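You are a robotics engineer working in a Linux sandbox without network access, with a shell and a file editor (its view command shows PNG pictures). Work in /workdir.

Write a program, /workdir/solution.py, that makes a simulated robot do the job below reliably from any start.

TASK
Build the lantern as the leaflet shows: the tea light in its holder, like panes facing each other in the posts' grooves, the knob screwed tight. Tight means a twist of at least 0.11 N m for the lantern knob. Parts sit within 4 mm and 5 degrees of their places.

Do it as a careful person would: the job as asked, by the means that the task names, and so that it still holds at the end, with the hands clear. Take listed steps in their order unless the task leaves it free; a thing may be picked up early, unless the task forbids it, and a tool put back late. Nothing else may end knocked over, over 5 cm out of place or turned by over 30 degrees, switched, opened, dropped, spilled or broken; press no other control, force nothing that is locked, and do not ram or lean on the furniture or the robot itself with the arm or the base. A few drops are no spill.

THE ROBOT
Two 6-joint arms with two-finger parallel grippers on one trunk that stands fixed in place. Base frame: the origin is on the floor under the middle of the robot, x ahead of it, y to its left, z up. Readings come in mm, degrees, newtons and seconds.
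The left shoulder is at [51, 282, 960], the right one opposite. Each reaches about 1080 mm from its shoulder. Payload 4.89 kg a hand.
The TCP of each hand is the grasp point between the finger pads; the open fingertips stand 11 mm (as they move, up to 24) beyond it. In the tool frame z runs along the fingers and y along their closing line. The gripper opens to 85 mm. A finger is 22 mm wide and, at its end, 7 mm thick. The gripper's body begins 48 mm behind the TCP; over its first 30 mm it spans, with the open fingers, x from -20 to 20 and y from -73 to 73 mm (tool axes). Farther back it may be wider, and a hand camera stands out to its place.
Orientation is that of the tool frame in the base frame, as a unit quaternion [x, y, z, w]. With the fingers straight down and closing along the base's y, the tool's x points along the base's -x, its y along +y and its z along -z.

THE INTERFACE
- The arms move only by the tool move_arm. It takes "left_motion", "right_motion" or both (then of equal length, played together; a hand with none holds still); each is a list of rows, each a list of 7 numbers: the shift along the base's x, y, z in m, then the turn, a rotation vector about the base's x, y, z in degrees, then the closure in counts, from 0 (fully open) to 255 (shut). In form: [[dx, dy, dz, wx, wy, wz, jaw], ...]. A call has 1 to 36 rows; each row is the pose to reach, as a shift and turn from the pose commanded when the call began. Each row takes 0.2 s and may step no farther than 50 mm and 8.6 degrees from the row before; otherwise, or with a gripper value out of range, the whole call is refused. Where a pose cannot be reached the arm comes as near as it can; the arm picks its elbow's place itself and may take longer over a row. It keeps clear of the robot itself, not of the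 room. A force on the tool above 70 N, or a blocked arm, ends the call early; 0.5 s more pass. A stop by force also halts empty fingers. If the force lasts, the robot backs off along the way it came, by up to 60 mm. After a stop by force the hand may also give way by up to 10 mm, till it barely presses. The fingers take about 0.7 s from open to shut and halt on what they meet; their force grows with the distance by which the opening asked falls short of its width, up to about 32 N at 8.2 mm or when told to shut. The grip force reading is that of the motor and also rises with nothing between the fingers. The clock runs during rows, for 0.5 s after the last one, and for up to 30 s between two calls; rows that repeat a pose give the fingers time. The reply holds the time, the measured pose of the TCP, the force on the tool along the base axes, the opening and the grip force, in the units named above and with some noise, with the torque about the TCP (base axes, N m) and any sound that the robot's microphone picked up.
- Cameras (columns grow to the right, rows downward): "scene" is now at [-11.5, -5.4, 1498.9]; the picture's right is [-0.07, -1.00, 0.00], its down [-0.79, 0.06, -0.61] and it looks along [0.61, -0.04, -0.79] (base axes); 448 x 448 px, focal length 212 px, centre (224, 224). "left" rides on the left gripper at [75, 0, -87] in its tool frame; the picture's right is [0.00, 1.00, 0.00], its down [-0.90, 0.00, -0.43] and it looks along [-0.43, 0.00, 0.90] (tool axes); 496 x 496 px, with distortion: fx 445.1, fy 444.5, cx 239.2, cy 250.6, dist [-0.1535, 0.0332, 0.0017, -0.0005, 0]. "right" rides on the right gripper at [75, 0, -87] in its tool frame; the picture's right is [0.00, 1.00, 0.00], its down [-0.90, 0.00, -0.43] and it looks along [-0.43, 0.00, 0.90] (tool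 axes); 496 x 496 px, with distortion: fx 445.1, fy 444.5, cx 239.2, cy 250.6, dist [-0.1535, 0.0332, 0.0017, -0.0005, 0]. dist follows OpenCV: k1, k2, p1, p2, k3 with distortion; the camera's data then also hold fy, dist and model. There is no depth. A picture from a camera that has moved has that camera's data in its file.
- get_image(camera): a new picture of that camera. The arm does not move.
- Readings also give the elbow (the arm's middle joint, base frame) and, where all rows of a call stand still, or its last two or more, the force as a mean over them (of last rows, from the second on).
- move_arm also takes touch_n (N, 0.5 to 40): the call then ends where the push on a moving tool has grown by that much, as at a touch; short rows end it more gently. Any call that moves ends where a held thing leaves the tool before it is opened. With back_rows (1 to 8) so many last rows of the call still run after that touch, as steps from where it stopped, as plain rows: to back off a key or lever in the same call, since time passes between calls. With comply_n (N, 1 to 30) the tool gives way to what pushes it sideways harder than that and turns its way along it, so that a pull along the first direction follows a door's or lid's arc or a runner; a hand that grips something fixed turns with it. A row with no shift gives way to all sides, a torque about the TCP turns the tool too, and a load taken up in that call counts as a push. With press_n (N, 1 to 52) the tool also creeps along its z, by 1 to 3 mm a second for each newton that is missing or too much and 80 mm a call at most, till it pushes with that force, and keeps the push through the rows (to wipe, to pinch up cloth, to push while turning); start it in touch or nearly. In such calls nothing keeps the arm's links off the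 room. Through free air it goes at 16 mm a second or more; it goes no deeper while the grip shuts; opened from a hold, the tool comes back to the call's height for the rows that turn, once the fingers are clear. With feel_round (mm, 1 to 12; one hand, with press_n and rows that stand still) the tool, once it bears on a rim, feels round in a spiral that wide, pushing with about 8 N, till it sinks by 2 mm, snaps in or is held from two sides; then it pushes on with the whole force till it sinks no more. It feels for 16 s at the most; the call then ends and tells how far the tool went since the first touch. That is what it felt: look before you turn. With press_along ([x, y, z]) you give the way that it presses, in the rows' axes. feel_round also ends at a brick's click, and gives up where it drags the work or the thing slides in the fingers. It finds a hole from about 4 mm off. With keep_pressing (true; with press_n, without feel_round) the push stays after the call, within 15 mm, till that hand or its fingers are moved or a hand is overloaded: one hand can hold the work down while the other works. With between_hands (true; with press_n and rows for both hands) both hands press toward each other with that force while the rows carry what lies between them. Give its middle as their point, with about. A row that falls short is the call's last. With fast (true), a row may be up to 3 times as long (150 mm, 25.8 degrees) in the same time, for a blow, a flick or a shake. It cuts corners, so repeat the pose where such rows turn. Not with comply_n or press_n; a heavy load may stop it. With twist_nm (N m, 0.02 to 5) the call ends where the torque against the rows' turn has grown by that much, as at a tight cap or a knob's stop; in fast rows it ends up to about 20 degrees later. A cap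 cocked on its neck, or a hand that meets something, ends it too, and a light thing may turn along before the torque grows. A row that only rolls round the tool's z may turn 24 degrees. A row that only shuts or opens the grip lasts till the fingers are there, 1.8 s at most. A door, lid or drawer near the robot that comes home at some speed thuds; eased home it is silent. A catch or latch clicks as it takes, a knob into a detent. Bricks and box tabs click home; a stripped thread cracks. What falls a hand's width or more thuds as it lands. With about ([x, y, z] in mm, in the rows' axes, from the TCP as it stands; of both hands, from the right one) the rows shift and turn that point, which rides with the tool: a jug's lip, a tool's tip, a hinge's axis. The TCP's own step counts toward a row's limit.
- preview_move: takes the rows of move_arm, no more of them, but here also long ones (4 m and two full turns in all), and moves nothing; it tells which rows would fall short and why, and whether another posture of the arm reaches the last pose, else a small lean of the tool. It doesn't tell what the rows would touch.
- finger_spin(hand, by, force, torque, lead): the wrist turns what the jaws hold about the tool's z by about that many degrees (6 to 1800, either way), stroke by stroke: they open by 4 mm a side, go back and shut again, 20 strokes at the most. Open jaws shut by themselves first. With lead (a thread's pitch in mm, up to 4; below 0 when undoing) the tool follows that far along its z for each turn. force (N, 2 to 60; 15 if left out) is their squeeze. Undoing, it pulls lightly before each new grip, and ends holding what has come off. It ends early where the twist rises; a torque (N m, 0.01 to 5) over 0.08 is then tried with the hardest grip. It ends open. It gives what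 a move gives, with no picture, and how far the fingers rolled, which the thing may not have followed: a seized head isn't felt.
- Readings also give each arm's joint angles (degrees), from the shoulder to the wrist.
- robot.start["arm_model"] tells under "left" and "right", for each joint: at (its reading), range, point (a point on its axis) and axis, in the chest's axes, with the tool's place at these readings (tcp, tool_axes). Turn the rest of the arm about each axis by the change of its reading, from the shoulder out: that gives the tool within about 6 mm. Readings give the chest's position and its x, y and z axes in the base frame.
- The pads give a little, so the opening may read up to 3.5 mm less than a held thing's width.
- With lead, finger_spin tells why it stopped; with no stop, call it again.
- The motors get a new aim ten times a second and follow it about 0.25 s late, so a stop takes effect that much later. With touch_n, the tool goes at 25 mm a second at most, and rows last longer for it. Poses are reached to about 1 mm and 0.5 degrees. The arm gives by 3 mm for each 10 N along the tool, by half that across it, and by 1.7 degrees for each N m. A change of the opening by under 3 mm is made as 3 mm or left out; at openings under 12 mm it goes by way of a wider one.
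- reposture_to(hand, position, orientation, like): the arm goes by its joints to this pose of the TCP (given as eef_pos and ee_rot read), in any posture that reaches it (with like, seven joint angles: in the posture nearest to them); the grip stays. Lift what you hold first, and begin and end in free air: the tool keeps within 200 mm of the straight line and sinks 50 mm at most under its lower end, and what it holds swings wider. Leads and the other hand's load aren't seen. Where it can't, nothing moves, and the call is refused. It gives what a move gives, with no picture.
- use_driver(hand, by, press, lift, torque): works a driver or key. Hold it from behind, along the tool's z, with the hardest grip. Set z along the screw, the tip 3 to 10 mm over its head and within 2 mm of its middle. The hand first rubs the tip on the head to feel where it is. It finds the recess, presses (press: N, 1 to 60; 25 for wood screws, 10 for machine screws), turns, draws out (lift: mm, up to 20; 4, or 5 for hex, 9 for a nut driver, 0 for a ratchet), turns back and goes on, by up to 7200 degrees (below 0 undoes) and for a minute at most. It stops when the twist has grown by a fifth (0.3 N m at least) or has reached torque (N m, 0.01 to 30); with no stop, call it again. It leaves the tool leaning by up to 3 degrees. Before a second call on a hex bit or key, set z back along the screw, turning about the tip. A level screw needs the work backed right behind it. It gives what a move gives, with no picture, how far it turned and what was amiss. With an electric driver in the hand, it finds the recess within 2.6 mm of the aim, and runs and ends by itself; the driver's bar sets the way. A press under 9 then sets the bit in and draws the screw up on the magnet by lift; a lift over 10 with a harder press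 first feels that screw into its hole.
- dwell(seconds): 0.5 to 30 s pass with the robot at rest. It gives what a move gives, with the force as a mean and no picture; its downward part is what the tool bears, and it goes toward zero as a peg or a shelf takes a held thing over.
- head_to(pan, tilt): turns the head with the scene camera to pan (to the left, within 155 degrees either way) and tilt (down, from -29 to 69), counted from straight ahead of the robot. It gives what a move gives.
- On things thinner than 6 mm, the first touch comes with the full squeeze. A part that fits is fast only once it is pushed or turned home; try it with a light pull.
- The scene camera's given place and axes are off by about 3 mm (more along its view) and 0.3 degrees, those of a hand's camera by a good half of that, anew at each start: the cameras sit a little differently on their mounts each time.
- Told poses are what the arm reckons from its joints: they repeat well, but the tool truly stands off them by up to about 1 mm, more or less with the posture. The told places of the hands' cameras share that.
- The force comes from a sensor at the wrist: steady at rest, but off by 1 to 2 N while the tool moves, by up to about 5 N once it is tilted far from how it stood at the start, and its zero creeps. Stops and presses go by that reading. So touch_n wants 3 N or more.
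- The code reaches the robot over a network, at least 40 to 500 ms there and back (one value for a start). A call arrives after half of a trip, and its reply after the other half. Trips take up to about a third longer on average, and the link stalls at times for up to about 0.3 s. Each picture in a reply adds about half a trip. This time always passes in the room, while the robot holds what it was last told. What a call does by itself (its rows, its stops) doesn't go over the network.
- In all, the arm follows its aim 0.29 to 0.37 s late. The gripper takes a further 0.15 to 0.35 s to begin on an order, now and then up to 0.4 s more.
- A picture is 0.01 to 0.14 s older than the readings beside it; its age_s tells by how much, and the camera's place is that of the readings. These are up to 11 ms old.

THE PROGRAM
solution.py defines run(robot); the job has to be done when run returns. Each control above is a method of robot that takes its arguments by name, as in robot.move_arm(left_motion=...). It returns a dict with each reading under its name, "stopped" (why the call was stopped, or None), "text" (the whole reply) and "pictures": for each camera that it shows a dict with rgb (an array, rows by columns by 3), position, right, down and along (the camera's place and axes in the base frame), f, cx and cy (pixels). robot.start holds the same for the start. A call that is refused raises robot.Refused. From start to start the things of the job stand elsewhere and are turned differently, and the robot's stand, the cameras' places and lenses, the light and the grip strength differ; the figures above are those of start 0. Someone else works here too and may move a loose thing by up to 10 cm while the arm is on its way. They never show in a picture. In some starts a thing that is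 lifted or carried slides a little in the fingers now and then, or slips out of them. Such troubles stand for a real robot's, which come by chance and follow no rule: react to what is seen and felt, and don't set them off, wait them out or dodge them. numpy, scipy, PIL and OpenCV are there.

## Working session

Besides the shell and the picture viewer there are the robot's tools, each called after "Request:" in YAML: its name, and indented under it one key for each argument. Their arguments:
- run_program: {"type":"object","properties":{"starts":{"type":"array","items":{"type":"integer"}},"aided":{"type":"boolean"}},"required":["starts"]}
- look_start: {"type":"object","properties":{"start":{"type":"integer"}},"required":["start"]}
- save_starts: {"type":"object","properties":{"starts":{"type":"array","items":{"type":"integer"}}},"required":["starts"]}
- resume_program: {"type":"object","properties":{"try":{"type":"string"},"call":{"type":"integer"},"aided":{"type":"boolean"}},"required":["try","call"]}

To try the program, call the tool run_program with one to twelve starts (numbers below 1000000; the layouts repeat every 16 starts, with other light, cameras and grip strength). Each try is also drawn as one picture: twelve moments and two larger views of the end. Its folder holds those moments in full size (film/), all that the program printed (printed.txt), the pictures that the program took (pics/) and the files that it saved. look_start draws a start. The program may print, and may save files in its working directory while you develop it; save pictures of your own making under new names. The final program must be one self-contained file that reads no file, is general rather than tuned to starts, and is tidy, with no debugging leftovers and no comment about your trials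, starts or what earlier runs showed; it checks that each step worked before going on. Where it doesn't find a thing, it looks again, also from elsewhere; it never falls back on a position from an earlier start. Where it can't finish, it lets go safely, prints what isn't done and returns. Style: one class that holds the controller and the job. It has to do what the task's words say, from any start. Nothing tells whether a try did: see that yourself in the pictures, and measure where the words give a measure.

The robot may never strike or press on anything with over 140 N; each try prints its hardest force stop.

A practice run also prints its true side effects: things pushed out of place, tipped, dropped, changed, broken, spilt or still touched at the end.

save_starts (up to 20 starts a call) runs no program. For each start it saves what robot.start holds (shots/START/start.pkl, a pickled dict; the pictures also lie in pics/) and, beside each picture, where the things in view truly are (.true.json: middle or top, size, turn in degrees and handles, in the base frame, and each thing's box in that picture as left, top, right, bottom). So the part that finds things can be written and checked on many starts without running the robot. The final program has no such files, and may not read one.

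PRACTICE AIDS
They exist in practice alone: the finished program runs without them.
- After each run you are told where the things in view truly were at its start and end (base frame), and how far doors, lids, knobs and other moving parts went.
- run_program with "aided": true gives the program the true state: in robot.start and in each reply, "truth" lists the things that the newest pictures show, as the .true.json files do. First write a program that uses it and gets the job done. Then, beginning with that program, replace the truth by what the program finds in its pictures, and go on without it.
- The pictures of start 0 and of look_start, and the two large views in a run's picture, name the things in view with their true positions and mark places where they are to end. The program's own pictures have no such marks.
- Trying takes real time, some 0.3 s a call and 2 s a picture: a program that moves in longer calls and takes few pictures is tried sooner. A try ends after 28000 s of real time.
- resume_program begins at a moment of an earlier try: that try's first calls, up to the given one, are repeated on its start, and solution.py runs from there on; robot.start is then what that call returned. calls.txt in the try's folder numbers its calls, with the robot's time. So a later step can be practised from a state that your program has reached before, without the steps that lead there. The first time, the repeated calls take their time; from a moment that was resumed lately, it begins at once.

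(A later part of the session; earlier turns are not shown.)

View /workdir/tmp/a.png

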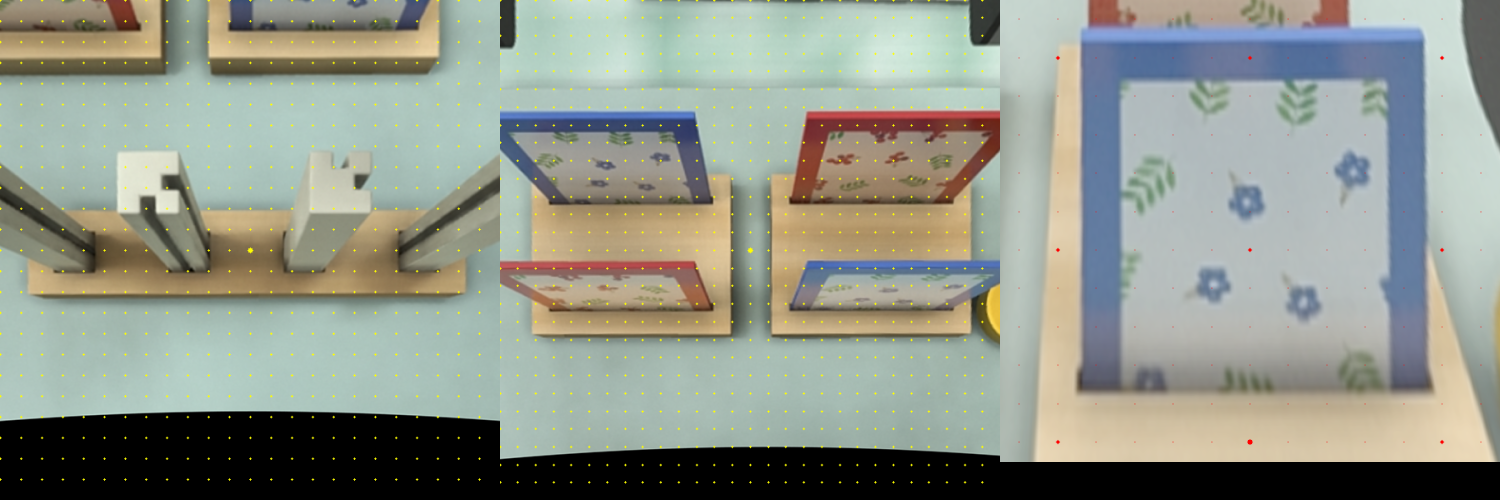

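```bash
cd /workdir && ls -la . src tmp runs | head -100 && cat src/a_geom.py
```

```text
.:
total 80
drwxr-xr-x  8 agent agent 4096 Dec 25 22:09 .
drwxr-xr-x 22 root  root  4096 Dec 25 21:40 ..
-rw-r--r--  1 agent agent 1922 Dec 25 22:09 dev.py
-rw-r--r--  1 agent agent 1423 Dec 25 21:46 e1.py
-rw-r--r--  1 agent agent 2317 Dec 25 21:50 e2.py
-rw-r--r--  1 agent agent  447 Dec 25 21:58 e3.py
-rw-r--r--  1 agent agent 1483 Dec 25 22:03 e4.py
-rw-r--r--  1 agent agent 1918 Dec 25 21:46 lib.py
-rwxr-xr-x  1 agent agent   40 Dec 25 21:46 mk.sh
drwxr-xr-x  2 agent agent 4096 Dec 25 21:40 pics
-rw-r--r--  1 agent agent 2586 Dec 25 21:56 reach.py
drwxr-xr-x 17 agent agent 4096 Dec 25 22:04 runs
drwxr-xr-x 18 agent agent 4096 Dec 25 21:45 shots
-rw-r--r--  1 agent agent 3401 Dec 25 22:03 solution.py
drwxr-xr-x  2 agent agent 4096 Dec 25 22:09 src
drwxr-xr-x  3 agent agent 4096 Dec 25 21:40 start0
-rw-r--r--  1 agent agent 1999 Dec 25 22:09 t1.py
-rw-r--r--  1 agent agent 2226 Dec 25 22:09 t2.py
drwxr-xr-x  2 agent agent 4096 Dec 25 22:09 tmp
-rw-r--r--  1 agent agent 3448 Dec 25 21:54 tools.py

runs:
total 68
drwxr-xr-x 17 agent agent 4096 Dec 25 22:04 .
drwxr-xr-x  8 agent agent 4096 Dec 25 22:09 ..
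drwxr-xr-x  4 agent agent 4096 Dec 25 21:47 002_start0
drwxr-xr-x  4 agent agent 4096 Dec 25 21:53 003_start12
drwxr-xr-x  4 agent agent 4096 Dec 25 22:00 004_start16
drwxr-xr-x  4 agent agent 4096 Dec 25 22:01 004_start17
drwxr-xr-x  4 agent agent 4096 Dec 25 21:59 004_start18
drwxr-xr-x  4 agent agent 4096 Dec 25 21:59 004_start19
drwxr-xr-x  4 agent agent 4096 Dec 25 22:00 004_start20
drwxr-xr-x  4 agent agent 4096 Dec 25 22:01 004_start21
drwxr-xr-x  4 agent agent 4096 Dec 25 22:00 004_start22
drwxr-xr-x  4 agent agent 4096 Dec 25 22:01 004_start23
drwxr-xr-x  4 agent agent 4096 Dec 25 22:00 004_start24
drwxr-xr-x  4 agent agent 4096 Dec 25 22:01 004_start25
drwxr-xr-x  4 agent agent 4096 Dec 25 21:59 004_start26
drwxr-xr-x  4 agent agent 4096 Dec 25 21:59 004_start27
drwxr-xr-x  4 agent agent 4096 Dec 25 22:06 005_start28

src:
total 32
drwxr-xr-x 2 agent agent  4096 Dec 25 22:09 .
drwxr-xr-x 8 agent agent  4096 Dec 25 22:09 ..
-rw-r--r-- 1 agent agent  9452 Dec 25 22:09 a_geom.py
-rw-r--r-- 1 agent agent 11969 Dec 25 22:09 b_vision.py

tmp:
total 14144
drwxr-xr-x 2 agent agent    4096 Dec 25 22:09 .
drwxr-xr-x 8 agent agent    4096 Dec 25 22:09 ..
-rw-r--r-- 1 agent agent     278 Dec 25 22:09 ML.pkl
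-rw-r--r-- 1 agent agent     278 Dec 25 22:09 MR.pkl
-rw-r--r-- 1 agent agent  701968 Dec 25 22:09 a.png
-rw-r--r-- 1 agent agent 1338425 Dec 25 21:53 b.png
-rw-r--r-- 1 agent agent 3828365 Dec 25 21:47 c.png
-rw-r--r-- 1 agent agent 3712357 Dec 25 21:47 d.png
-rw-r--r-- 1 agent agent 4878167 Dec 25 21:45 scenes.png
"""Builds the lantern kit: holder, tea light, posts, panes, top frame, roof, knob.

Lengths are in mm, angles in degrees, poses are 4 x 4 matrices in the robot's base frame.
A part's own frame has its origin in the middle of its underside and z up.
"""
import itertools
from functools import lru_cache
from types import SimpleNamespace as Record

import cv2
import numpy as np
from scipy import ndimage
from scipy.spatial import ConvexHull
from scipy.spatial.transform import Rotation

X, Y, Z = np.eye(3)


# ---------------------------------------------------------------- poses

def pose(rotation=None, position=(0, 0, 0)):
    matrix = np.eye(4)
    matrix[:3, 3] = position
    if rotation is not None:
        matrix[:3, :3] = rotation
    return matrix


def turn(vector):
    """The pose that turns by a rotation vector."""
    return pose(Rotation.from_rotvec(vector, degrees=True).as_matrix())


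def shift(vector):
    return pose(None, vector)


def inverse(matrix):
    return pose(matrix[:3, :3].T, -matrix[:3, :3].T @ matrix[:3, 3])


def apply(matrix, points):
    return np.asarray(points, float) @ matrix[:3, :3].T + matrix[:3, 3]


def turn_between(a, b):
    """The rotation vector, in base axes, that takes pose a's axes to pose b's."""
    return Rotation.from_matrix(b[:3, :3] @ a[:3, :3].T).as_rotvec(degrees=True)


def nudge(step, pivot=np.zeros(3)):
    """The pose that turns by step[3:] about a pivot and shifts by step[:3]."""
    return shift(pivot + step[:3]) @ turn(step[3:]) @ shift(-pivot)


def norm(vector):
    return np.linalg.norm(vector, axis=-1)


def angle(a, b):
    return np.degrees(np.arccos(np.clip(a @ b / norm(a) / norm(b), -1, 1)))


def wrap(degrees):
    return (degrees + 180) % 360 - 180


DOWN = turn(180 * Y)


# ---------------------------------------------------------------- shapes

def rectangle(half_x, half_y, z, x=0, y=0):
    return np.array([[x + a * half_x, y + b * half_y, z]
                     for a, b in ((-1, -1), (1, -1), (1, 1), (-1, 1))], float)


def circle(radius, z, count=16):
    t = np.linspace(0, 2 * np.pi, count, endpoint=False)
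    return np.c_[radius * np.cos(t), radius * np.sin(t), np.full(count, z)]


def solid(*corners):
    """A convex body: its corners, and its faces as rows (normal, offset)."""
    corners = np.vstack(corners)
    hull = ConvexHull(corners)
    return Record(corners=corners, triangles=hull.simplices,
                  faces=np.unique(hull.equations.round(5), axis=0))


def box(half_x, half_y, low, high, x=0, y=0):
    return solid(rectangle(half_x, half_y, low, x, y), rectangle(half_x, half_y, high, x, y))


def drum(radius, low, high):
    return solid(circle(radius, low), circle(radius, high))


def skin(solids, spacing):
    """Points spread over the surface of some solids."""
    points = []
    for body in solids:
        for a, b, c in body.corners[body.triangles]:
            n = int(max(norm(a - b), norm(b - c), norm(c - a)) / spacing) + 1
            i, j = np.triu_indices(n + 1)
            points.append(a + np.outer(i, b - a) / n + np.outer(n - j, c - a) / n)
    points = np.vstack(points)
    return points[np.unique(np.round(points / spacing * 1.5), axis=0, return_index=True)[1]]


def line(a, b, spacing=3.0):
    """Samples along a straight edge, as rows (point, tangent)."""
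    a, b = np.asarray(a, float), np.asarray(b, float)
    length = norm(b - a)
    count = max(3, int(length / spacing))
    margin = min(1.5, length / 3) / length
    points = a + np.outer(np.linspace(margin, 1 - margin, count), b - a)
    return np.c_[points, np.tile((b - a) / length, (count, 1))]


def loop(corners, spacing=3.0):
    return np.vstack([line(a, b, spacing) for a, b in zip(corners, np.roll(corners, -1, 0))])


def rungs(lower, upper, spacing=4.0):
    return np.vstack([line(a, b, spacing) for a, b in zip(lower, upper)])


def ring(radius, z):
    points = circle(radius, z, int(radius * 2.5))
    return np.c_[points, np.cross(Z, points) / radius]


def shape(colour, solids, edges, height, barrels=()):
    """A part's model. Barrels (radius, low, high) add the outlines of round walls."""
    return Record(colour=colour, solids=solids, edges=np.vstack(edges), height=height,
                  barrels=barrels, skin=skin(solids, 6))


SOCKETS = rectangle(50, 50, 0)
BASE_TOP, SOCKET_FLOOR, HOLDER_FLOOR, LIGHT_TOP = 24.0, 6.0, 2.0, 24.0
POST, PANE, FRAME, POCKET = 135.0, 105.0, 17.0, 11.0
PLUG, EAVE, CAP_FOOT, CAP_TOP, STUD_TOP = 10.0, 14.0, 43.0, 59.0, 68.0


def post_section(z):
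    outline = [(-9, -9), (9, -9), (9, -2.3), (4, -2.3), (4, 2.3), (9, 2.3), (9, 9),
               (2.3, 9), (2.3, 4), (-2.3, 4), (-2.3, 9), (-9, 9)]
    return np.array([[x, y, z] for x, y in outline], float)


def pane_shape(colour):
    low, high = rectangle(45, 1.5, 0), rectangle(45, 1.5, PANE)
    return shape(colour, [box(45, 1.5, 0, PANE)], [loop(low), loop(high), rungs(low, high)], PANE)


SHAPES = {
    "base": shape("brown", [box(66, 66, 0, BASE_TOP)],
                  [loop(rectangle(66, 66, BASE_TOP), 4)]
                  + [loop(rectangle(9.5, 9.5, BASE_TOP, x, y), 2.5) for x, y, _ in SOCKETS], BASE_TOP),
    "holder": shape("gold", [drum(22, 0, 15)], [ring(22, 15), ring(22, 0)], 15, [(22, 1, 14)]),
    "light": shape("white", [drum(19, 0, LIGHT_TOP), drum(4, LIGHT_TOP, 41)],
                   [ring(19, LIGHT_TOP), ring(19, 0)], LIGHT_TOP, [(19, 1, 23)]),
    "post": shape("white", [box(9, 9, 0, POST)],
                  [loop(post_section(POST), 1.5), loop(rectangle(9, 9, 0), 2),
                   rungs(rectangle(9, 9, 0), rectangle(9, 9, POST))], POST),
    "red pane": pane_shape("red"),
    "blue pane": pane_shape("blue"),
    "frame": shape("brown", [box(66, 14, 0, FRAME, y=s * 52) for s in (-1, 1)]
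                   + [box(14, 66, 0, FRAME, x=s * 52) for s in (-1, 1)],
                   [loop(rectangle(half, half, z)) for half in (66, 38) for z in (0, FRAME)]
                   + [rungs(rectangle(66, 66, 0), rectangle(66, 66, FRAME))], FRAME),
    "roof": shape("green", [box(37, 37, 0, PLUG), box(17, 17, CAP_FOOT, CAP_TOP), drum(2.5, CAP_TOP, STUD_TOP),
                            solid(rectangle(70, 70, PLUG), rectangle(70, 70, EAVE), rectangle(17, 17, CAP_FOOT))],
                  [loop(rectangle(70, 70, EAVE), 4), loop(rectangle(70, 70, PLUG), 4),
                   loop(rectangle(17, 17, CAP_TOP), 2),
                   rungs(rectangle(17, 17, CAP_FOOT), rectangle(17, 17, CAP_TOP), 2)],
                  EAVE, [(2.5, CAP_TOP, STUD_TOP)]),
    "knob": shape("gold", [drum(9, 0, 11), solid(circle(9, 11), circle(14, 13), circle(14, 24.5), circle(9, 28))],
                  [ring(14, 24.5), ring(14, 13), ring(9, 0)], 28, [(14, 13, 24.5), (9, 0, 11)]),
}


def part(kind, where):
    return Record(kind=kind, shape=SHAPES[kind], solids=SHAPES[kind].solids, pose=where)


def middle(thing):
    return apply(thing.pose, thing.shape.height / 2 * Z)


def tip_reach(gap):
    """How far the fingertips stand beyond the TCP."""
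    return np.interp(gap, [20, 27, 43, 60, 85], [24.2, 24.0, 22.1, 18.8, 11.0])


@lru_cache(maxsize=None)
def gripper(gap):
    """The hand's solids in the tool frame: fingers and palm, then camera and wrist."""
    tip, half = tip_reach(gap), gap / 2
    fingers = [solid(rectangle(15, 23, -49), rectangle(20, 43, -85), rectangle(38, 38, -105))]
    for s in (-1, 1):
        def slab(half_x, inner, outer, z):
            return rectangle(half_x, (outer - inner) / 2, z, y=s * (inner + outer) / 2)
        fingers += [solid(slab(11, half, half + 7.5, tip), slab(11, half, half + 7.5, tip - 38)),
                    solid(slab(8, half + 7, half + 14, tip - 6), slab(8, half + 7, half + 14, tip - 38)),
                    solid(slab(15, half + 2, half + 18, tip - 37), slab(17, half + 2, half + 34, tip - 45),
                          slab(20, 6, 65 + gap / 10, -70 - gap / 4), slab(20, 6, 45, -95))]
    rear = [box(34, 14, -125, -84, x=66), box(14, 19, -123, -85, x=-43), drum(42, -290, -105)]
    return Record(fingers=fingers, solids=fingers + rear)


@lru_cache(maxsize=None)
def gripper_skin(gap):
    return skin(gripper(gap).solids, 7)


def hidden(eye, points, bodies):
    """Which points some body (anything with solids and a pose) hides from the eye."""
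    result = np.zeros(len(points), bool)
    for body in bodies:
        local = inverse(body.pose)
        start, ends = apply(local, eye), apply(local, points)
        for piece in body.solids:
            normals, offsets = piece.faces[:, :3], piece.faces[:, 3] + 0.15
            a, b = normals @ start + offsets, ends @ normals.T + offsets
            with np.errstate(divide="ignore", invalid="ignore"):
                crossing = a / (a - b)
            enter = np.where(a > 0, np.where(b < a, crossing, np.inf), 0).max(1)
            leave = np.where((a <= 0) & (b > 0), crossing, 1).min(1)
            result |= enter < leave
    return result


def clearance(points, bodies):
    """A lower bound on the distance from the points to the bodies; negative inside."""
    least = np.inf
    for body in bodies:
        local = apply(inverse(body.pose), points)
        for piece in body.solids:
            near = local[np.all((local > piece.corners.min(0) - 30) & (local < piece.corners.max(0) + 30), 1)]
            if len(near):
                least = min(least, (near @ piece.faces[:, :3].T + piece.faces[:, 3]).max(1).min())
    return min(least, 30.0)
```

```bash
cd /workdir && cat src/b_vision.py && cat dev.py && cat tools.py && cat lib.py && cat reach.py && cat mk.sh
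```

```text
# ---------------------------------------------------------------- pictures

def project(view, points):
    """Pixel places of points, and whether they fall inside the picture."""
    local = apply(inverse(view.camera), points)
    depth = np.maximum(local[..., 2], 1.0)
    x, y = local[..., 0] / depth, local[..., 1] / depth
    k1, k2, p1, p2, k3 = view.dist
    r2 = np.minimum(x * x + y * y, 1.0)
    radial = 1 + r2 * (k1 + r2 * (k2 + r2 * k3))
    u = view.focal[0] * (x * radial + 2 * p1 * x * y + p2 * (r2 + 2 * x * x)) + view.centre[0]
    v = view.focal[1] * (y * radial + 2 * p2 * x * y + p1 * (r2 + 2 * y * y)) + view.centre[1]
    rows, columns = view.image.shape[:2]
    inside = (local[..., 2] > 30) & (u > 4) & (u < columns - 5) & (v > 4) & (v < rows - 5)
    return np.stack([u, v], -1), inside


def sample(image, pixels):
    return cv2.remap(image, pixels.astype(np.float32), None, cv2.INTER_LINEAR, borderMode=cv2.BORDER_REPLICATE)


def rays(view, pixels):
    matrix = np.array([[view.focal[0], 0, view.centre[0]], [0, view.focal[1], view.centre[1]], [0, 0, 1]])
    flat = cv2.undistortPoints(np.asarray(pixels, float).reshape(-1, 1, 2), matrix, view.dist).reshape(-1, 2)
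    return np.c_[flat, np.ones(len(flat))] @ view.camera[:3, :3].T


def make_view(picture, mount, hands):
    """A picture with its camera's pose, corrected by the mount, and the hands that may be in it."""
    axes = Rotation.from_matrix(np.array([picture["right"], picture["down"], picture["along"]]).T)
    told = pose(axes.as_matrix(), picture["position"])
    return Record(image=np.asarray(picture["rgb"], np.float32), told=told, mount=mount, camera=told @ mount, hands=hands,
                  focal=(picture["f"], picture.get("fy", picture["f"])), centre=(picture["cx"], picture["cy"]),
                  dist=np.array(picture.get("dist", [0] * 5), float), colours=None)


def ramp(values, zero, one):
    return np.clip((values - zero) / (one - zero), 0, 1)


def colour_maps(view):
    """How much each pixel looks like each of the parts' colours, judged against the pale green board."""
    if view.colours is None:
        logs = np.log(cv2.GaussianBlur(view.image, (0, 0), 0.7) + 4)
        few = logs[::4, ::4].reshape(-1, 3)
        pale = few[(np.ptp(few, axis=1) < 0.3) & (few.mean(1) > np.percentile(few.mean(1), 90) - 0.5)]
        board = pale[pale[:, 0] - pale[:, 1] <= np.percentile(pale[:, 0] - pale[:, 1], 70)] if len(pale) else few
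        logs -= np.median(board, 0)
        light, red, blue = logs.mean(2), logs[..., 0] - logs[..., 1], logs[..., 2] - logs[..., 1]
        lit = ramp(light, -2.0, -1.6)
        rows, columns = light.shape
        grid = np.stack(np.meshgrid(np.arange(2, columns, 4), np.arange(2, rows, 4)), -1)
        eye = view.camera[:3, 3]
        covered = hidden(eye, eye + 400 * rays(view, grid), view.hands).reshape(grid.shape[:2])
        covered = ndimage.binary_dilation(covered, iterations=2).astype(np.float32)
        view.colours = {
            "open": 1 - cv2.resize(covered, (columns, rows), interpolation=cv2.INTER_NEAREST),
            "brown": lit * ramp(red, 0.12, 0.22) * ramp(red, 0.7, 0.55) * ramp(red + blue, 0.0, 0.1),
            "gold": lit * ramp(blue, -0.3, -0.45) * ramp(red, -0.05, 0.05),
            "green": lit * ramp(red, -0.15, -0.3) * ramp(blue, -0.12, -0.25),
            "red": lit * ramp(red, 0.4, 0.6) * ramp(blue, -0.5, -0.3),
            "blue": lit * ramp(blue, 0.12, 0.25) * ramp(red, 0.15, 0.05),
            "white": ramp(light, -0.05, 0.15) * ramp(red, 0.02, 0.07) * ramp(blue, -0.2, -0.1),
        }
    return view.colours


# ---------------------------------------------------------------- fitting models to edges

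PROFILE_STEP = 0.5


def edges_in_view(view, thing, bodies, reach):
    """The thing's visible edge samples, with the picture's contrast across each up to `reach` pixels away."""
    eye = view.camera[:3, 3]
    edges = [thing.shape.edges]
    local_eye = apply(inverse(thing.pose), eye)
    for radius, low, high in thing.shape.barrels:
        spread = np.arccos(min(1.0, radius / max(norm(local_eye[:2]), 1e-6)))
        for bearing in np.arctan2(local_eye[1], local_eye[0]) + np.array([-spread, spread]) * 1.0:
            foot = radius * np.array([np.cos(bearing), np.sin(bearing), 0])
            edges.append(line(foot + low * Z, foot + high * Z, 1.2))
    edges = np.vstack(edges)
    points, tangents = apply(thing.pose, edges[:, :3]), edges[:, 3:] @ thing.pose[:3, :3].T
    pixels, keep = project(view, points)
    along = project(view, points + tangents)[0] - pixels
    keep &= norm(along) > 0.3 * view.focal[0] / norm(points - eye)
    others = [body for body in bodies if body is not thing] + view.hands
    keep &= ~hidden(eye, points, [thing])
    for margin in np.array([[1, 1, 0], [-1, -1, 0], [1, -1, 0], [-1, 1, 0]]) @ view.camera[:3, :3].T:
        keep[keep] = ~hidden(eye, points[keep] + 0.8 * margin, others)
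    points, pixels, along = points[keep], pixels[keep], along[keep]
    if len(points) == 0:
        return None
    along /= norm(along)[:, None]
    across = np.c_[-along[:, 1], along[:, 0]]
    offsets = np.arange(-reach - 1, reach + 1.01, PROFILE_STEP)
    track = pixels[:, None] + offsets[None, :, None] * across[:, None]
    profile = sum(sample(view.image, track + k * along[:, None]) for k in (-2, -1, 0, 1, 2)) / 5
    contrast = norm(profile[:, 4:] - profile[:, :-4]) / 2
    slope = np.stack([np.sum((project(view, points + 0.1 * axis)[0] - pixels) * across, 1) / 0.1
                      for axis in np.eye(3)], 1)
    return Record(points=points, slope=slope, contrast=contrast, offsets=offsets[2:-2])


def motion_rows(found, frame):
    """Pixels by which each sample moves for a shift (mm) and a turn (degrees) in a frame."""
    lever = np.radians(np.cross(found.points - frame[:3, 3], found.slope))
    return np.c_[found.slope @ frame[:3, :3], lever @ frame[:3, :3]]


def strength(contrast):
    contrast = np.maximum(contrast - 2, 0)
    return contrast / (contrast + 8)


def nearest_edges(found, width):
    """For each sample, how far off the best nearby edge lies, and its strength."""
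    c = found.contrast
    peak = (c[:, 1:-1] >= c[:, :-2]) & (c[:, 1:-1] > c[:, 2:])
    merit = peak * np.sqrt(c[:, 1:-1]) * np.exp(-0.5 * (found.offsets[1:-1] / width) ** 2)
    rows, k = np.arange(len(c)), merit.argmax(1) + 1
    before, top, after = c[rows, k - 1], c[rows, k], c[rows, k + 1]
    fine = 0.5 * (before - after) / np.minimum(before - 2 * top + after, -1e-6)
    return found.offsets[k] + PROFILE_STEP * np.clip(fine, -1, 1), strength(top) * (merit.max(1) > 0)


def best_step(founds, frame, spread):
    """The shift and turn in a frame, within about the spread, that lays the most samples on edges."""
    rows = np.vstack([motion_rows(found, frame) for found in founds]) * spread
    merit = strength(np.vstack([found.contrast for found in founds]))
    offsets = founds[0].offsets
    merit = np.pad(merit - 0.5 * ndimage.uniform_filter1d(merit, 17, axis=1), ((0, 0), (1, 1)))
    random = np.random.default_rng(0)
    steps = np.vstack([np.zeros(6), random.normal(size=(1500, 6)) * 0.7])
    effect = np.sqrt((rows ** 2).mean(0)) + 1e-6
    blur = min(4.0, max(1.0, effect.max() / 2.5))
    for _ in range(7):
        smooth = ndimage.gaussian_filter1d(merit, blur / PROFILE_STEP, axis=1, mode="constant")
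        index = np.rint((steps @ rows.T - offsets[0]) / PROFILE_STEP).astype(int) + 1
        score = smooth[np.arange(len(rows)), np.clip(index, 0, len(offsets) + 1)].mean(1)
        best = steps[np.argsort(-score * (1 - 0.01 * (steps ** 2).sum(1)))[:25]]
        scatter = np.minimum(0.6 * blur / effect, 0.3)
        steps = np.vstack([best, np.repeat(best, 24, 0) + random.normal(size=(600, 6)) * scatter])
        blur = max(0.5, blur * 0.65)
    return best[0] * spread


def search(views, thing, bodies, spread, frame=None):
    """Moves the thing to where its edges match best. The spread is in the frame, or level about its middle."""
    frame = shift(middle(thing)) if frame is None else frame
    for scale in (1.0, 0.3):
        nearest = min(norm(view.camera[:3, 3] - middle(thing)) for view in views)
        sway = max(spread[:3]) + np.radians(max(spread[3:])) * 60
        reach = int(np.clip(1.5 * scale * sway * views[0].focal[0] / nearest, 5, 40))
        founds = [found for found in (edges_in_view(view, thing, bodies, reach) for view in views) if found]
        if founds:
            step = best_step(founds, frame, scale * np.asarray(spread, float))
            thing.pose = frame @ nudge(step) @ inverse(frame) @ thing.pose


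def register(view, things, bodies, spread):
    """Shifts the camera so that things of known pose match the picture."""
    founds = [found for found in (edges_in_view(view, thing, bodies, 14) for thing in things) if found]
    if sum(len(found.points) for found in founds) > 30:
        view.camera = view.camera @ nudge(-best_step(founds, view.camera, np.asarray(spread, float)))


def refine(views, free, fixed, bodies, slack, mount_spread=None):
    """Least squares on the edges, for the poses of the free things and of the cameras.

    free lists (thing, spread, frame) as for search. Each camera is tied by its slack (mm, degrees)
    to view.told @ view.mount. With mount_spread, a further correction shared by all views is returned.
    """
    size = 6 * (len(free) + len(views) + 1)
    frames = [shift(middle(thing)) if frame is None else frame for thing, _, frame in free]
    spreads = np.r_[np.ravel([spread for _, spread, _ in free]), np.tile(np.repeat(slack, 3), len(views)),
                    np.repeat(mount_spread or (1e-4, 1e-4), 3)]
    state = np.zeros(size)
    for k, view in enumerate(views, len(free)):
        offset = inverse(view.told @ view.mount) @ view.camera
        state[6 * k:6 * k + 6] = np.r_[offset[:3, 3], turn_between(np.eye(4), offset)]
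    starts = [thing.pose for thing, _, _ in free]
    for width in (1.5, 1.0, 0.8):
        rows, misses, strengths = [], [], []
        for v, view in enumerate(views, len(free)):
            for t, thing in enumerate([entry[0] for entry in free] + list(fixed)):
                found = edges_in_view(view, thing, bodies, 3)
                if found:
                    block = np.zeros((len(found.points), size))
                    block[:, 6 * v:6 * v + 6] = block[:, -6:] = -motion_rows(found, view.camera)
                    if t < len(free):
                        block[:, 6 * t:6 * t + 6] = motion_rows(found, frames[t])
                    miss, weight = nearest_edges(found, width)
                    rows.append(block), misses.append(miss), strengths.append(weight)
        if not rows:
            break
        rows, misses, strengths = np.vstack(rows), np.concatenate(misses), np.concatenate(strengths)
        step = np.zeros(size)
        for _ in range(4):
            weight = strengths / (1 + ((misses - rows @ step) / (0.6 * width)) ** 2) ** 2 / 0.8 ** 2
            step = np.linalg.solve((rows.T * weight) @ rows + np.diag(spreads ** -2.0),
                                   rows.T @ (weight * misses) - state / spreads ** 2)
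        state += step
        for t, (thing, _, _) in enumerate(free):
            thing.pose = frames[t] @ nudge(state[6 * t:6 * t + 6]) @ inverse(frames[t]) @ starts[t]
        for v, view in enumerate(views, len(free)):
            view.camera = view.told @ view.mount @ nudge(state[-6:]) @ nudge(state[6 * v:6 * v + 6])
    return nudge(state[-6:])


def edge_support(views, thing, bodies):
    """The share of the thing's visible edge samples that lie on an edge in the pictures."""
    hits = []
    for view in views:
        found = edges_in_view(view, thing, bodies, 3)
        if found:
            miss, weight = nearest_edges(found, 1.0)
            hits.append((np.abs(miss) < 1.2) & (weight > 0.2))
    return np.concatenate(hits).mean() if sum(map(len, hits)) >= 12 else 0.0


from tools import *
import time
exec(open('/workdir/src/a_geom.py').read()); exec(open('/workdir/src/b_vision.py').read())
def hands_of(r,own):
    out=[]
    for h in ('left','right'):
        t,R=toolpose(r,h); g=gripper(round(r[h+'_finger_gap']))
        out.append(Record(pose=pose(R,t),solids=g.fingers if h==own else g.solids))
    return out
def xview(run,n,own,mount=np.eye(4)):
    p,r,_=xp(run,n); return make_view(p,mount,hands_of(r,own))
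def draw(view,things,bodies,k=2,crop=True,margin=15):
    im=up(view.image.astype(np.uint8),k); allp=[]
    for t in things:
        f=edges_in_view(view,t,bodies,3)
        if not f: continue
        m,w=nearest_edges(f,1.0); px=project(view,f.points)[0]; allp.append(px)
        for (u,v),a,b in zip(px,m,w):
            cv2.circle(im,(int(((u+.5)*k-.5)*16),int(((v+.5)*k-.5)*16)),12,(0,255,0) if abs(a)<1.2 and b>.2 else (255,0,255),-1,cv2.LINE_AA,4)
    if crop and allp:
        a=np.vstack(allp); lo=np.maximum(a.min(0)-margin,0).astype(int)*k; hi=(a.max(0)+margin).astype(int)*k
        im=im[lo[1]:hi[1],lo[0]:hi[0]]
    return im[::-1,::-1]
def fitsize(im,s):
    k=s/max(im.shape[:2]); return cv2.resize(im,None,fx=k,fy=k,interpolation=cv2.INTER_AREA if k<1 else cv2.INTER_CUBIC)
def show(T): return np.r_[T[:3,3],Rotation.from_matrix(T[:3,:3]).as_euler('xyz',degrees=True)].round(2)
from scipy.optimize import minimize
def fitdims(views,make,x0,T,bodies=()):
    def cost(x):
        t=Record(shape=Record(edges=np.vstack(make(x)[0]),barrels=make(x)[1]),solids=T.solids,pose=T.pose)
        s=[]
        for v in views:
            f=edges_in_view(v,t,list(bodies),1)
            if f: s.append(np.sqrt(f.contrast[:,2]))
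        return -np.concatenate(s).mean()
    x0=np.array(x0,float)
    r=minimize(cost,x0,method='Nelder-Mead',options=dict(initial_simplex=np.vstack([x0,x0+np.eye(len(x0))*.5]),xatol=.02,fatol=1e-3))
    return r.x.round(2),round(r.fun,2)
import json, pickle, numpy as np, cv2
def load(s): return pickle.load(open(f'/workdir/shots/{s}/start.pkl','rb'))
def truth(s):
    out=[]
    for c in ('scene','left','right'):
        for t in json.load(open(f'/workdir/shots/{s}/pics/000_{c}.true.json'))['things']:
            if not any(o['name']==t['name'] and o['centre']==t['centre'] for o in out): out.append(t)
    return out
def save(name,rgb): cv2.imwrite(name,cv2.cvtColor(np.ascontiguousarray(rgb),cv2.COLOR_RGB2BGR))
def up(im,k): return cv2.resize(im,None,fx=k,fy=k,interpolation=cv2.INTER_CUBIC)
def grid(ims,n):
    h=max(i.shape[0] for i in ims); w=max(i.shape[1] for i in ims)
    rows=(len(ims)+n-1)//n
    G=np.zeros((rows*h,n*w,3),np.uint8)
    for k,i in enumerate(ims):
        if i.ndim==2: i=np.dstack([i]*3)
        G[(k//n)*h:(k//n)*h+i.shape[0],(k%n)*w:(k%n)*w+i.shape[1]]=i
    return G
def cam_axes(p):
    R=np.array([p['right'],p['down'],p['along']],float)
    U,_,V=np.linalg.svd(R); return U@V
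def project(p,P):
    P=np.asarray(P,float); c=(P-np.array(p['position']))@cam_axes(p).T
    x=c[...,0]/c[...,2]; y=c[...,1]/c[...,2]
    k=p.get('dist',[0]*5); r2=x*x+y*y; g=1+k[0]*r2+k[1]*r2*r2+k[4]*r2**3
    xd=x*g+2*k[2]*x*y+k[3]*(r2+2*x*x); yd=y*g+k[2]*(r2+2*y*y)+2*k[3]*x*y
    return np.stack([p['f']*xd+p['cx'],p.get('fy',p['f'])*yd+p['cy']],-1)
def ray(p,uv):
    K=np.array([[p['f'],0,p['cx']],[0,p.get('fy',p['f']),p['cy']],[0,0,1.]])
    n=cv2.undistortPointsIter(np.array(uv,float).reshape(-1,1,2),K,np.array(p.get('dist',[0]*5),float),None,None,(3,50,1e-9)).reshape(-1,2)
    d=np.c_[n,np.ones(len(n))]@cam_axes(p); return d/np.linalg.norm(d,axis=1)[:,None]
def onz(p,uv,z):
    d=ray(p,uv); o=np.array(p['position']); return o+d*((z-o[2])/d[:,2])[:,None]
def tri(obs):
    A=np.zeros((3,3)); b=np.zeros(3)
    for p,uv in obs:
        d=ray(p,uv)[0]; M=np.eye(3)-np.outer(d,d); A+=M; b+=M@np.array(p['position'])
    return np.linalg.solve(A,b)
def ortho(p,c,z,half,res,ticks=10):
    n=int(2*half/res); t=(np.arange(n)+.5)*res-half
    X,Y=np.meshgrid(c[0]-t,c[1]-t,indexing='ij')
    uv=project(p,np.stack([X,Y,np.full_like(X,z)],-1)).astype(np.float32)
    im=cv2.remap(p['rgb'],uv[...,0],uv[...,1],cv2.INTER_CUBIC)
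    if ticks:
        for v in np.arange(-(half//ticks)*ticks,half,ticks):
            k=int((v+half)/res)
            for w in np.arange(-(half//ticks)*ticks,half,ticks):
                cv2.circle(im,(k,int((w+half)/res)),1 if (v or w) else 3,(255,255,0),-1)
    return im
def xp(run,n):
    import glob
    return pickle.load(open(glob.glob(f'/workdir/runs/{run}*/x{n:02d}*.pkl')[0],'rb'))
from scipy.spatial.transform import Rotation as Rot
np.set_printoptions(suppress=True,precision=2,linewidth=170)
def plane_view(p,o,ax,ay,rx,ry,res,tick=10):
    u=np.arange(rx[0],rx[1],res)+res/2; v=np.arange(ry[0],ry[1],res)+res/2
    U,V=np.meshgrid(u,v)
    uv=project(p,o+U[...,None]*ax+V[...,None]*ay).astype(np.float32)
    im=cv2.remap(p['rgb'],uv[...,0],uv[...,1],cv2.INTER_CUBIC)
    im=(255*(im/255.)**.6).astype(np.uint8)
    for a in np.arange(np.ceil(rx[0]/tick)*tick,rx[1],tick):
        for b in np.arange(np.ceil(ry[0]/tick)*tick,ry[1],tick):
            big=(a%(5*tick)==0 and b%(5*tick)==0)
            cv2.circle(im,(int((a-rx[0])/res),int((b-ry[0])/res)),3 if (a==0 and b==0) else (2 if big else 0),(255,0,0),-1)
    return im
def toolpose(r,h): return np.array(r[h+'_eef_pos']),Rot.from_quat(r[h+'_ee_rot']).as_matrix()
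import numpy as np, cv2, pickle
from scipy.spatial.transform import Rotation as Rot
DOWN = np.diag([-1.0, 1.0, -1.0])
def rz(d): return Rot.from_euler('z', d, degrees=True).as_matrix()
def ry(d): return Rot.from_euler('y', d, degrees=True).as_matrix()
def rx(d): return Rot.from_euler('x', d, degrees=True).as_matrix()
CAM_P=np.array([75.,0,-87]); CAM_A=np.array([-0.43,0,0.9]); CAM_A/=np.linalg.norm(CAM_A)
class B:
    def __init__(s, robot):
        s.robot=robot; s.r=robot.start; s.jaw={'left':0,'right':0}; s.n=0
    def pos(s,h): return np.array(s.r[h+'_eef_pos'],float)
    def rot(s,h): return Rot.from_quat(s.r[h+'_ee_rot']).as_matrix()
    def rows(s,h,p,R,step=45,astep=8):
        d=np.array(p,float)-s.pos(h)
        w=Rot.from_matrix(R@s.rot(h).T).as_rotvec(degrees=True)
        n=int(max(1,np.ceil(np.linalg.norm(d)/step),np.ceil(np.linalg.norm(w)/astep)))
        return [[*(d*k/n/1000),*(w*k/n),s.jaw[h]] for k in range(1,n+1)]
    def go(s,h,p,R=None,step=45,**kw):
        if R is None: R=s.rot(h)
        rows=s.rows(h,p,R,step)
        s.r=s.robot.move_arm(**{h+'_motion':rows},**kw)
        print('go',h,np.round(p,1),'->',s.pos(h),'rot err',np.round(Rot.from_matrix(R@s.rot(h).T).as_rotvec(degrees=True),2),s.r['stopped'],s.r[h+'_ft_force'],s.r['clock'],list(s.r.get('pictures',{})))
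        return s.r
    def grip(s,h,j):
        s.jaw[h]=j
        s.r=s.robot.move_arm(**{h+'_motion':[[0,0,0,0,0,0,j]]})
        print('grip',h,j,s.r[h+'_finger_gap'],s.r[h+'_gripper_force'],s.r['clock'])
    def pic(s,h,name=None):
        r=s.robot.get_image(camera=h)
        p=r['pictures'][h]
        s.n+=1
        pickle.dump((p,{k:v for k,v in s.r.items() if k!='pictures'},r.get('truth')),open(f'x{s.n:02d}_{name or h}.pkl','wb'))
        return p
    def look(s,h,target,R,dist,name=None):
        cam=np.array(target,float)-R@CAM_A*dist
        s.go(h,cam-R@CAM_P,R)
        return s.pic(h,name)
from tools import *
from lib import rz,ry,DOWN
import itertools
def ik(h,p,R):
    s=1 if h=='right' else -1
    W=np.array(p)-242*R[:,2]-np.array([60,-420*s,960])
    d=np.hypot(*W[:2]); psi=np.arctan2(W[1],W[0])-s*np.arcsin(134/d)
    f=np.array([np.cos(psi),np.sin(psi),0]); n=np.array([-f[1],f[0],0])
    a=np.cross(R[:,2],n); a/=np.linalg.norm(a)
    V=W-100*a
    r=np.hypot(V@f,V[2])
    q6=np.degrees(np.arctan2(np.cross(-a,R[:,0])@R[:,2],-a@R[:,0]))
    return r,q6
print(ik('right',[525.5,-194.9,1055.5],DOWN),ik('left',[580.7,251.8,1092.9],DOWN))
for bx,by in [(730,-100),(780,-100),(780,0),(830,-150),(830,-200),(680,0),(730,-150)]:
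    print('BASE',bx,by)
    for (dx,dy,col) in [(36,200,'b'),(96,200,'r'),(36,335,'r'),(96,335,'b')]:
        out=[]
        for (sx,sy) in [(-50,0),(50,0),(0,50),(0,-50)]:
            best={}
            for h in ('left','right'):
              for lean in (0,15,25,35,45):
                for y0 in (90,-90):
                  for y1 in ((90,-90) if sx else (0,180)):
                    R0=rz(y0)@ry(-lean)@DOWN; R1=rz(y1)@ry(-lean)@DOWN
                    r=max(ik(h,[bx+dx,by+dy,z],R0)[0] for z in (880,920))
                    r=max(r,ik(h,[bx+sx,by+sy,1030],R1)[0])
                    if r<808 and h not in best: best[h]=lean
            out.append(' '.join(f'{k[0]}{v}' for k,v in best.items()).ljust(8))
        print('  pane',col,dx,dy,' | '.join(out))
    for dy,yaw in [(155,0),(210,-90),(265,180),(320,-90)]:
        out=[]
        for sx,sy,ty in [(-50,-50,0),(50,-50,90),(50,50,180),(-50,50,-90)]:
            best={}
            for h in ('left','right'):
              for lean in (0,15,25,35,45):
                for y0 in (0,90,-90,180):
                    R0=rz(y0)@ry(-lean)@DOWN; R1=rz(ty-yaw)@R0
                    r=max(ik(h,[bx-75,by+dy,z],R0)[0] for z in (900,1050))
                    r=max(r,ik(h,[bx+sx,by+sy,960],R1)[0])
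                    if r<808 and h not in best: best[h]=lean
            out.append(' '.join(f'{k[0]}{v}' for k,v in best.items()).ljust(8))
        print('  post',dy,' | '.join(out))
for s in range(16):
    T={t['name']:t for t in truth(s)}
    print(s,[(n.split()[-1],int(ik('right',np.array(T[n]['centre'])+[0,0,60],DOWN)[0])) for n in ('lantern knob','lantern roof','battery tea light','tea light holder') if n in T],T['lantern roof']['tilt'],int(ik('right',np.array(T['lantern base']['centre'])+[0,0,230],DOWN)[0]), (np.array(T['lantern leaflet']['centre'])-T['lantern base']['centre'],T['lantern leaflet']['yaw'],T['lantern leaflet']['size']) if 'lantern leaflet' in T else '')
#!/bin/bash
cat lib.py $1 > solution.py
```

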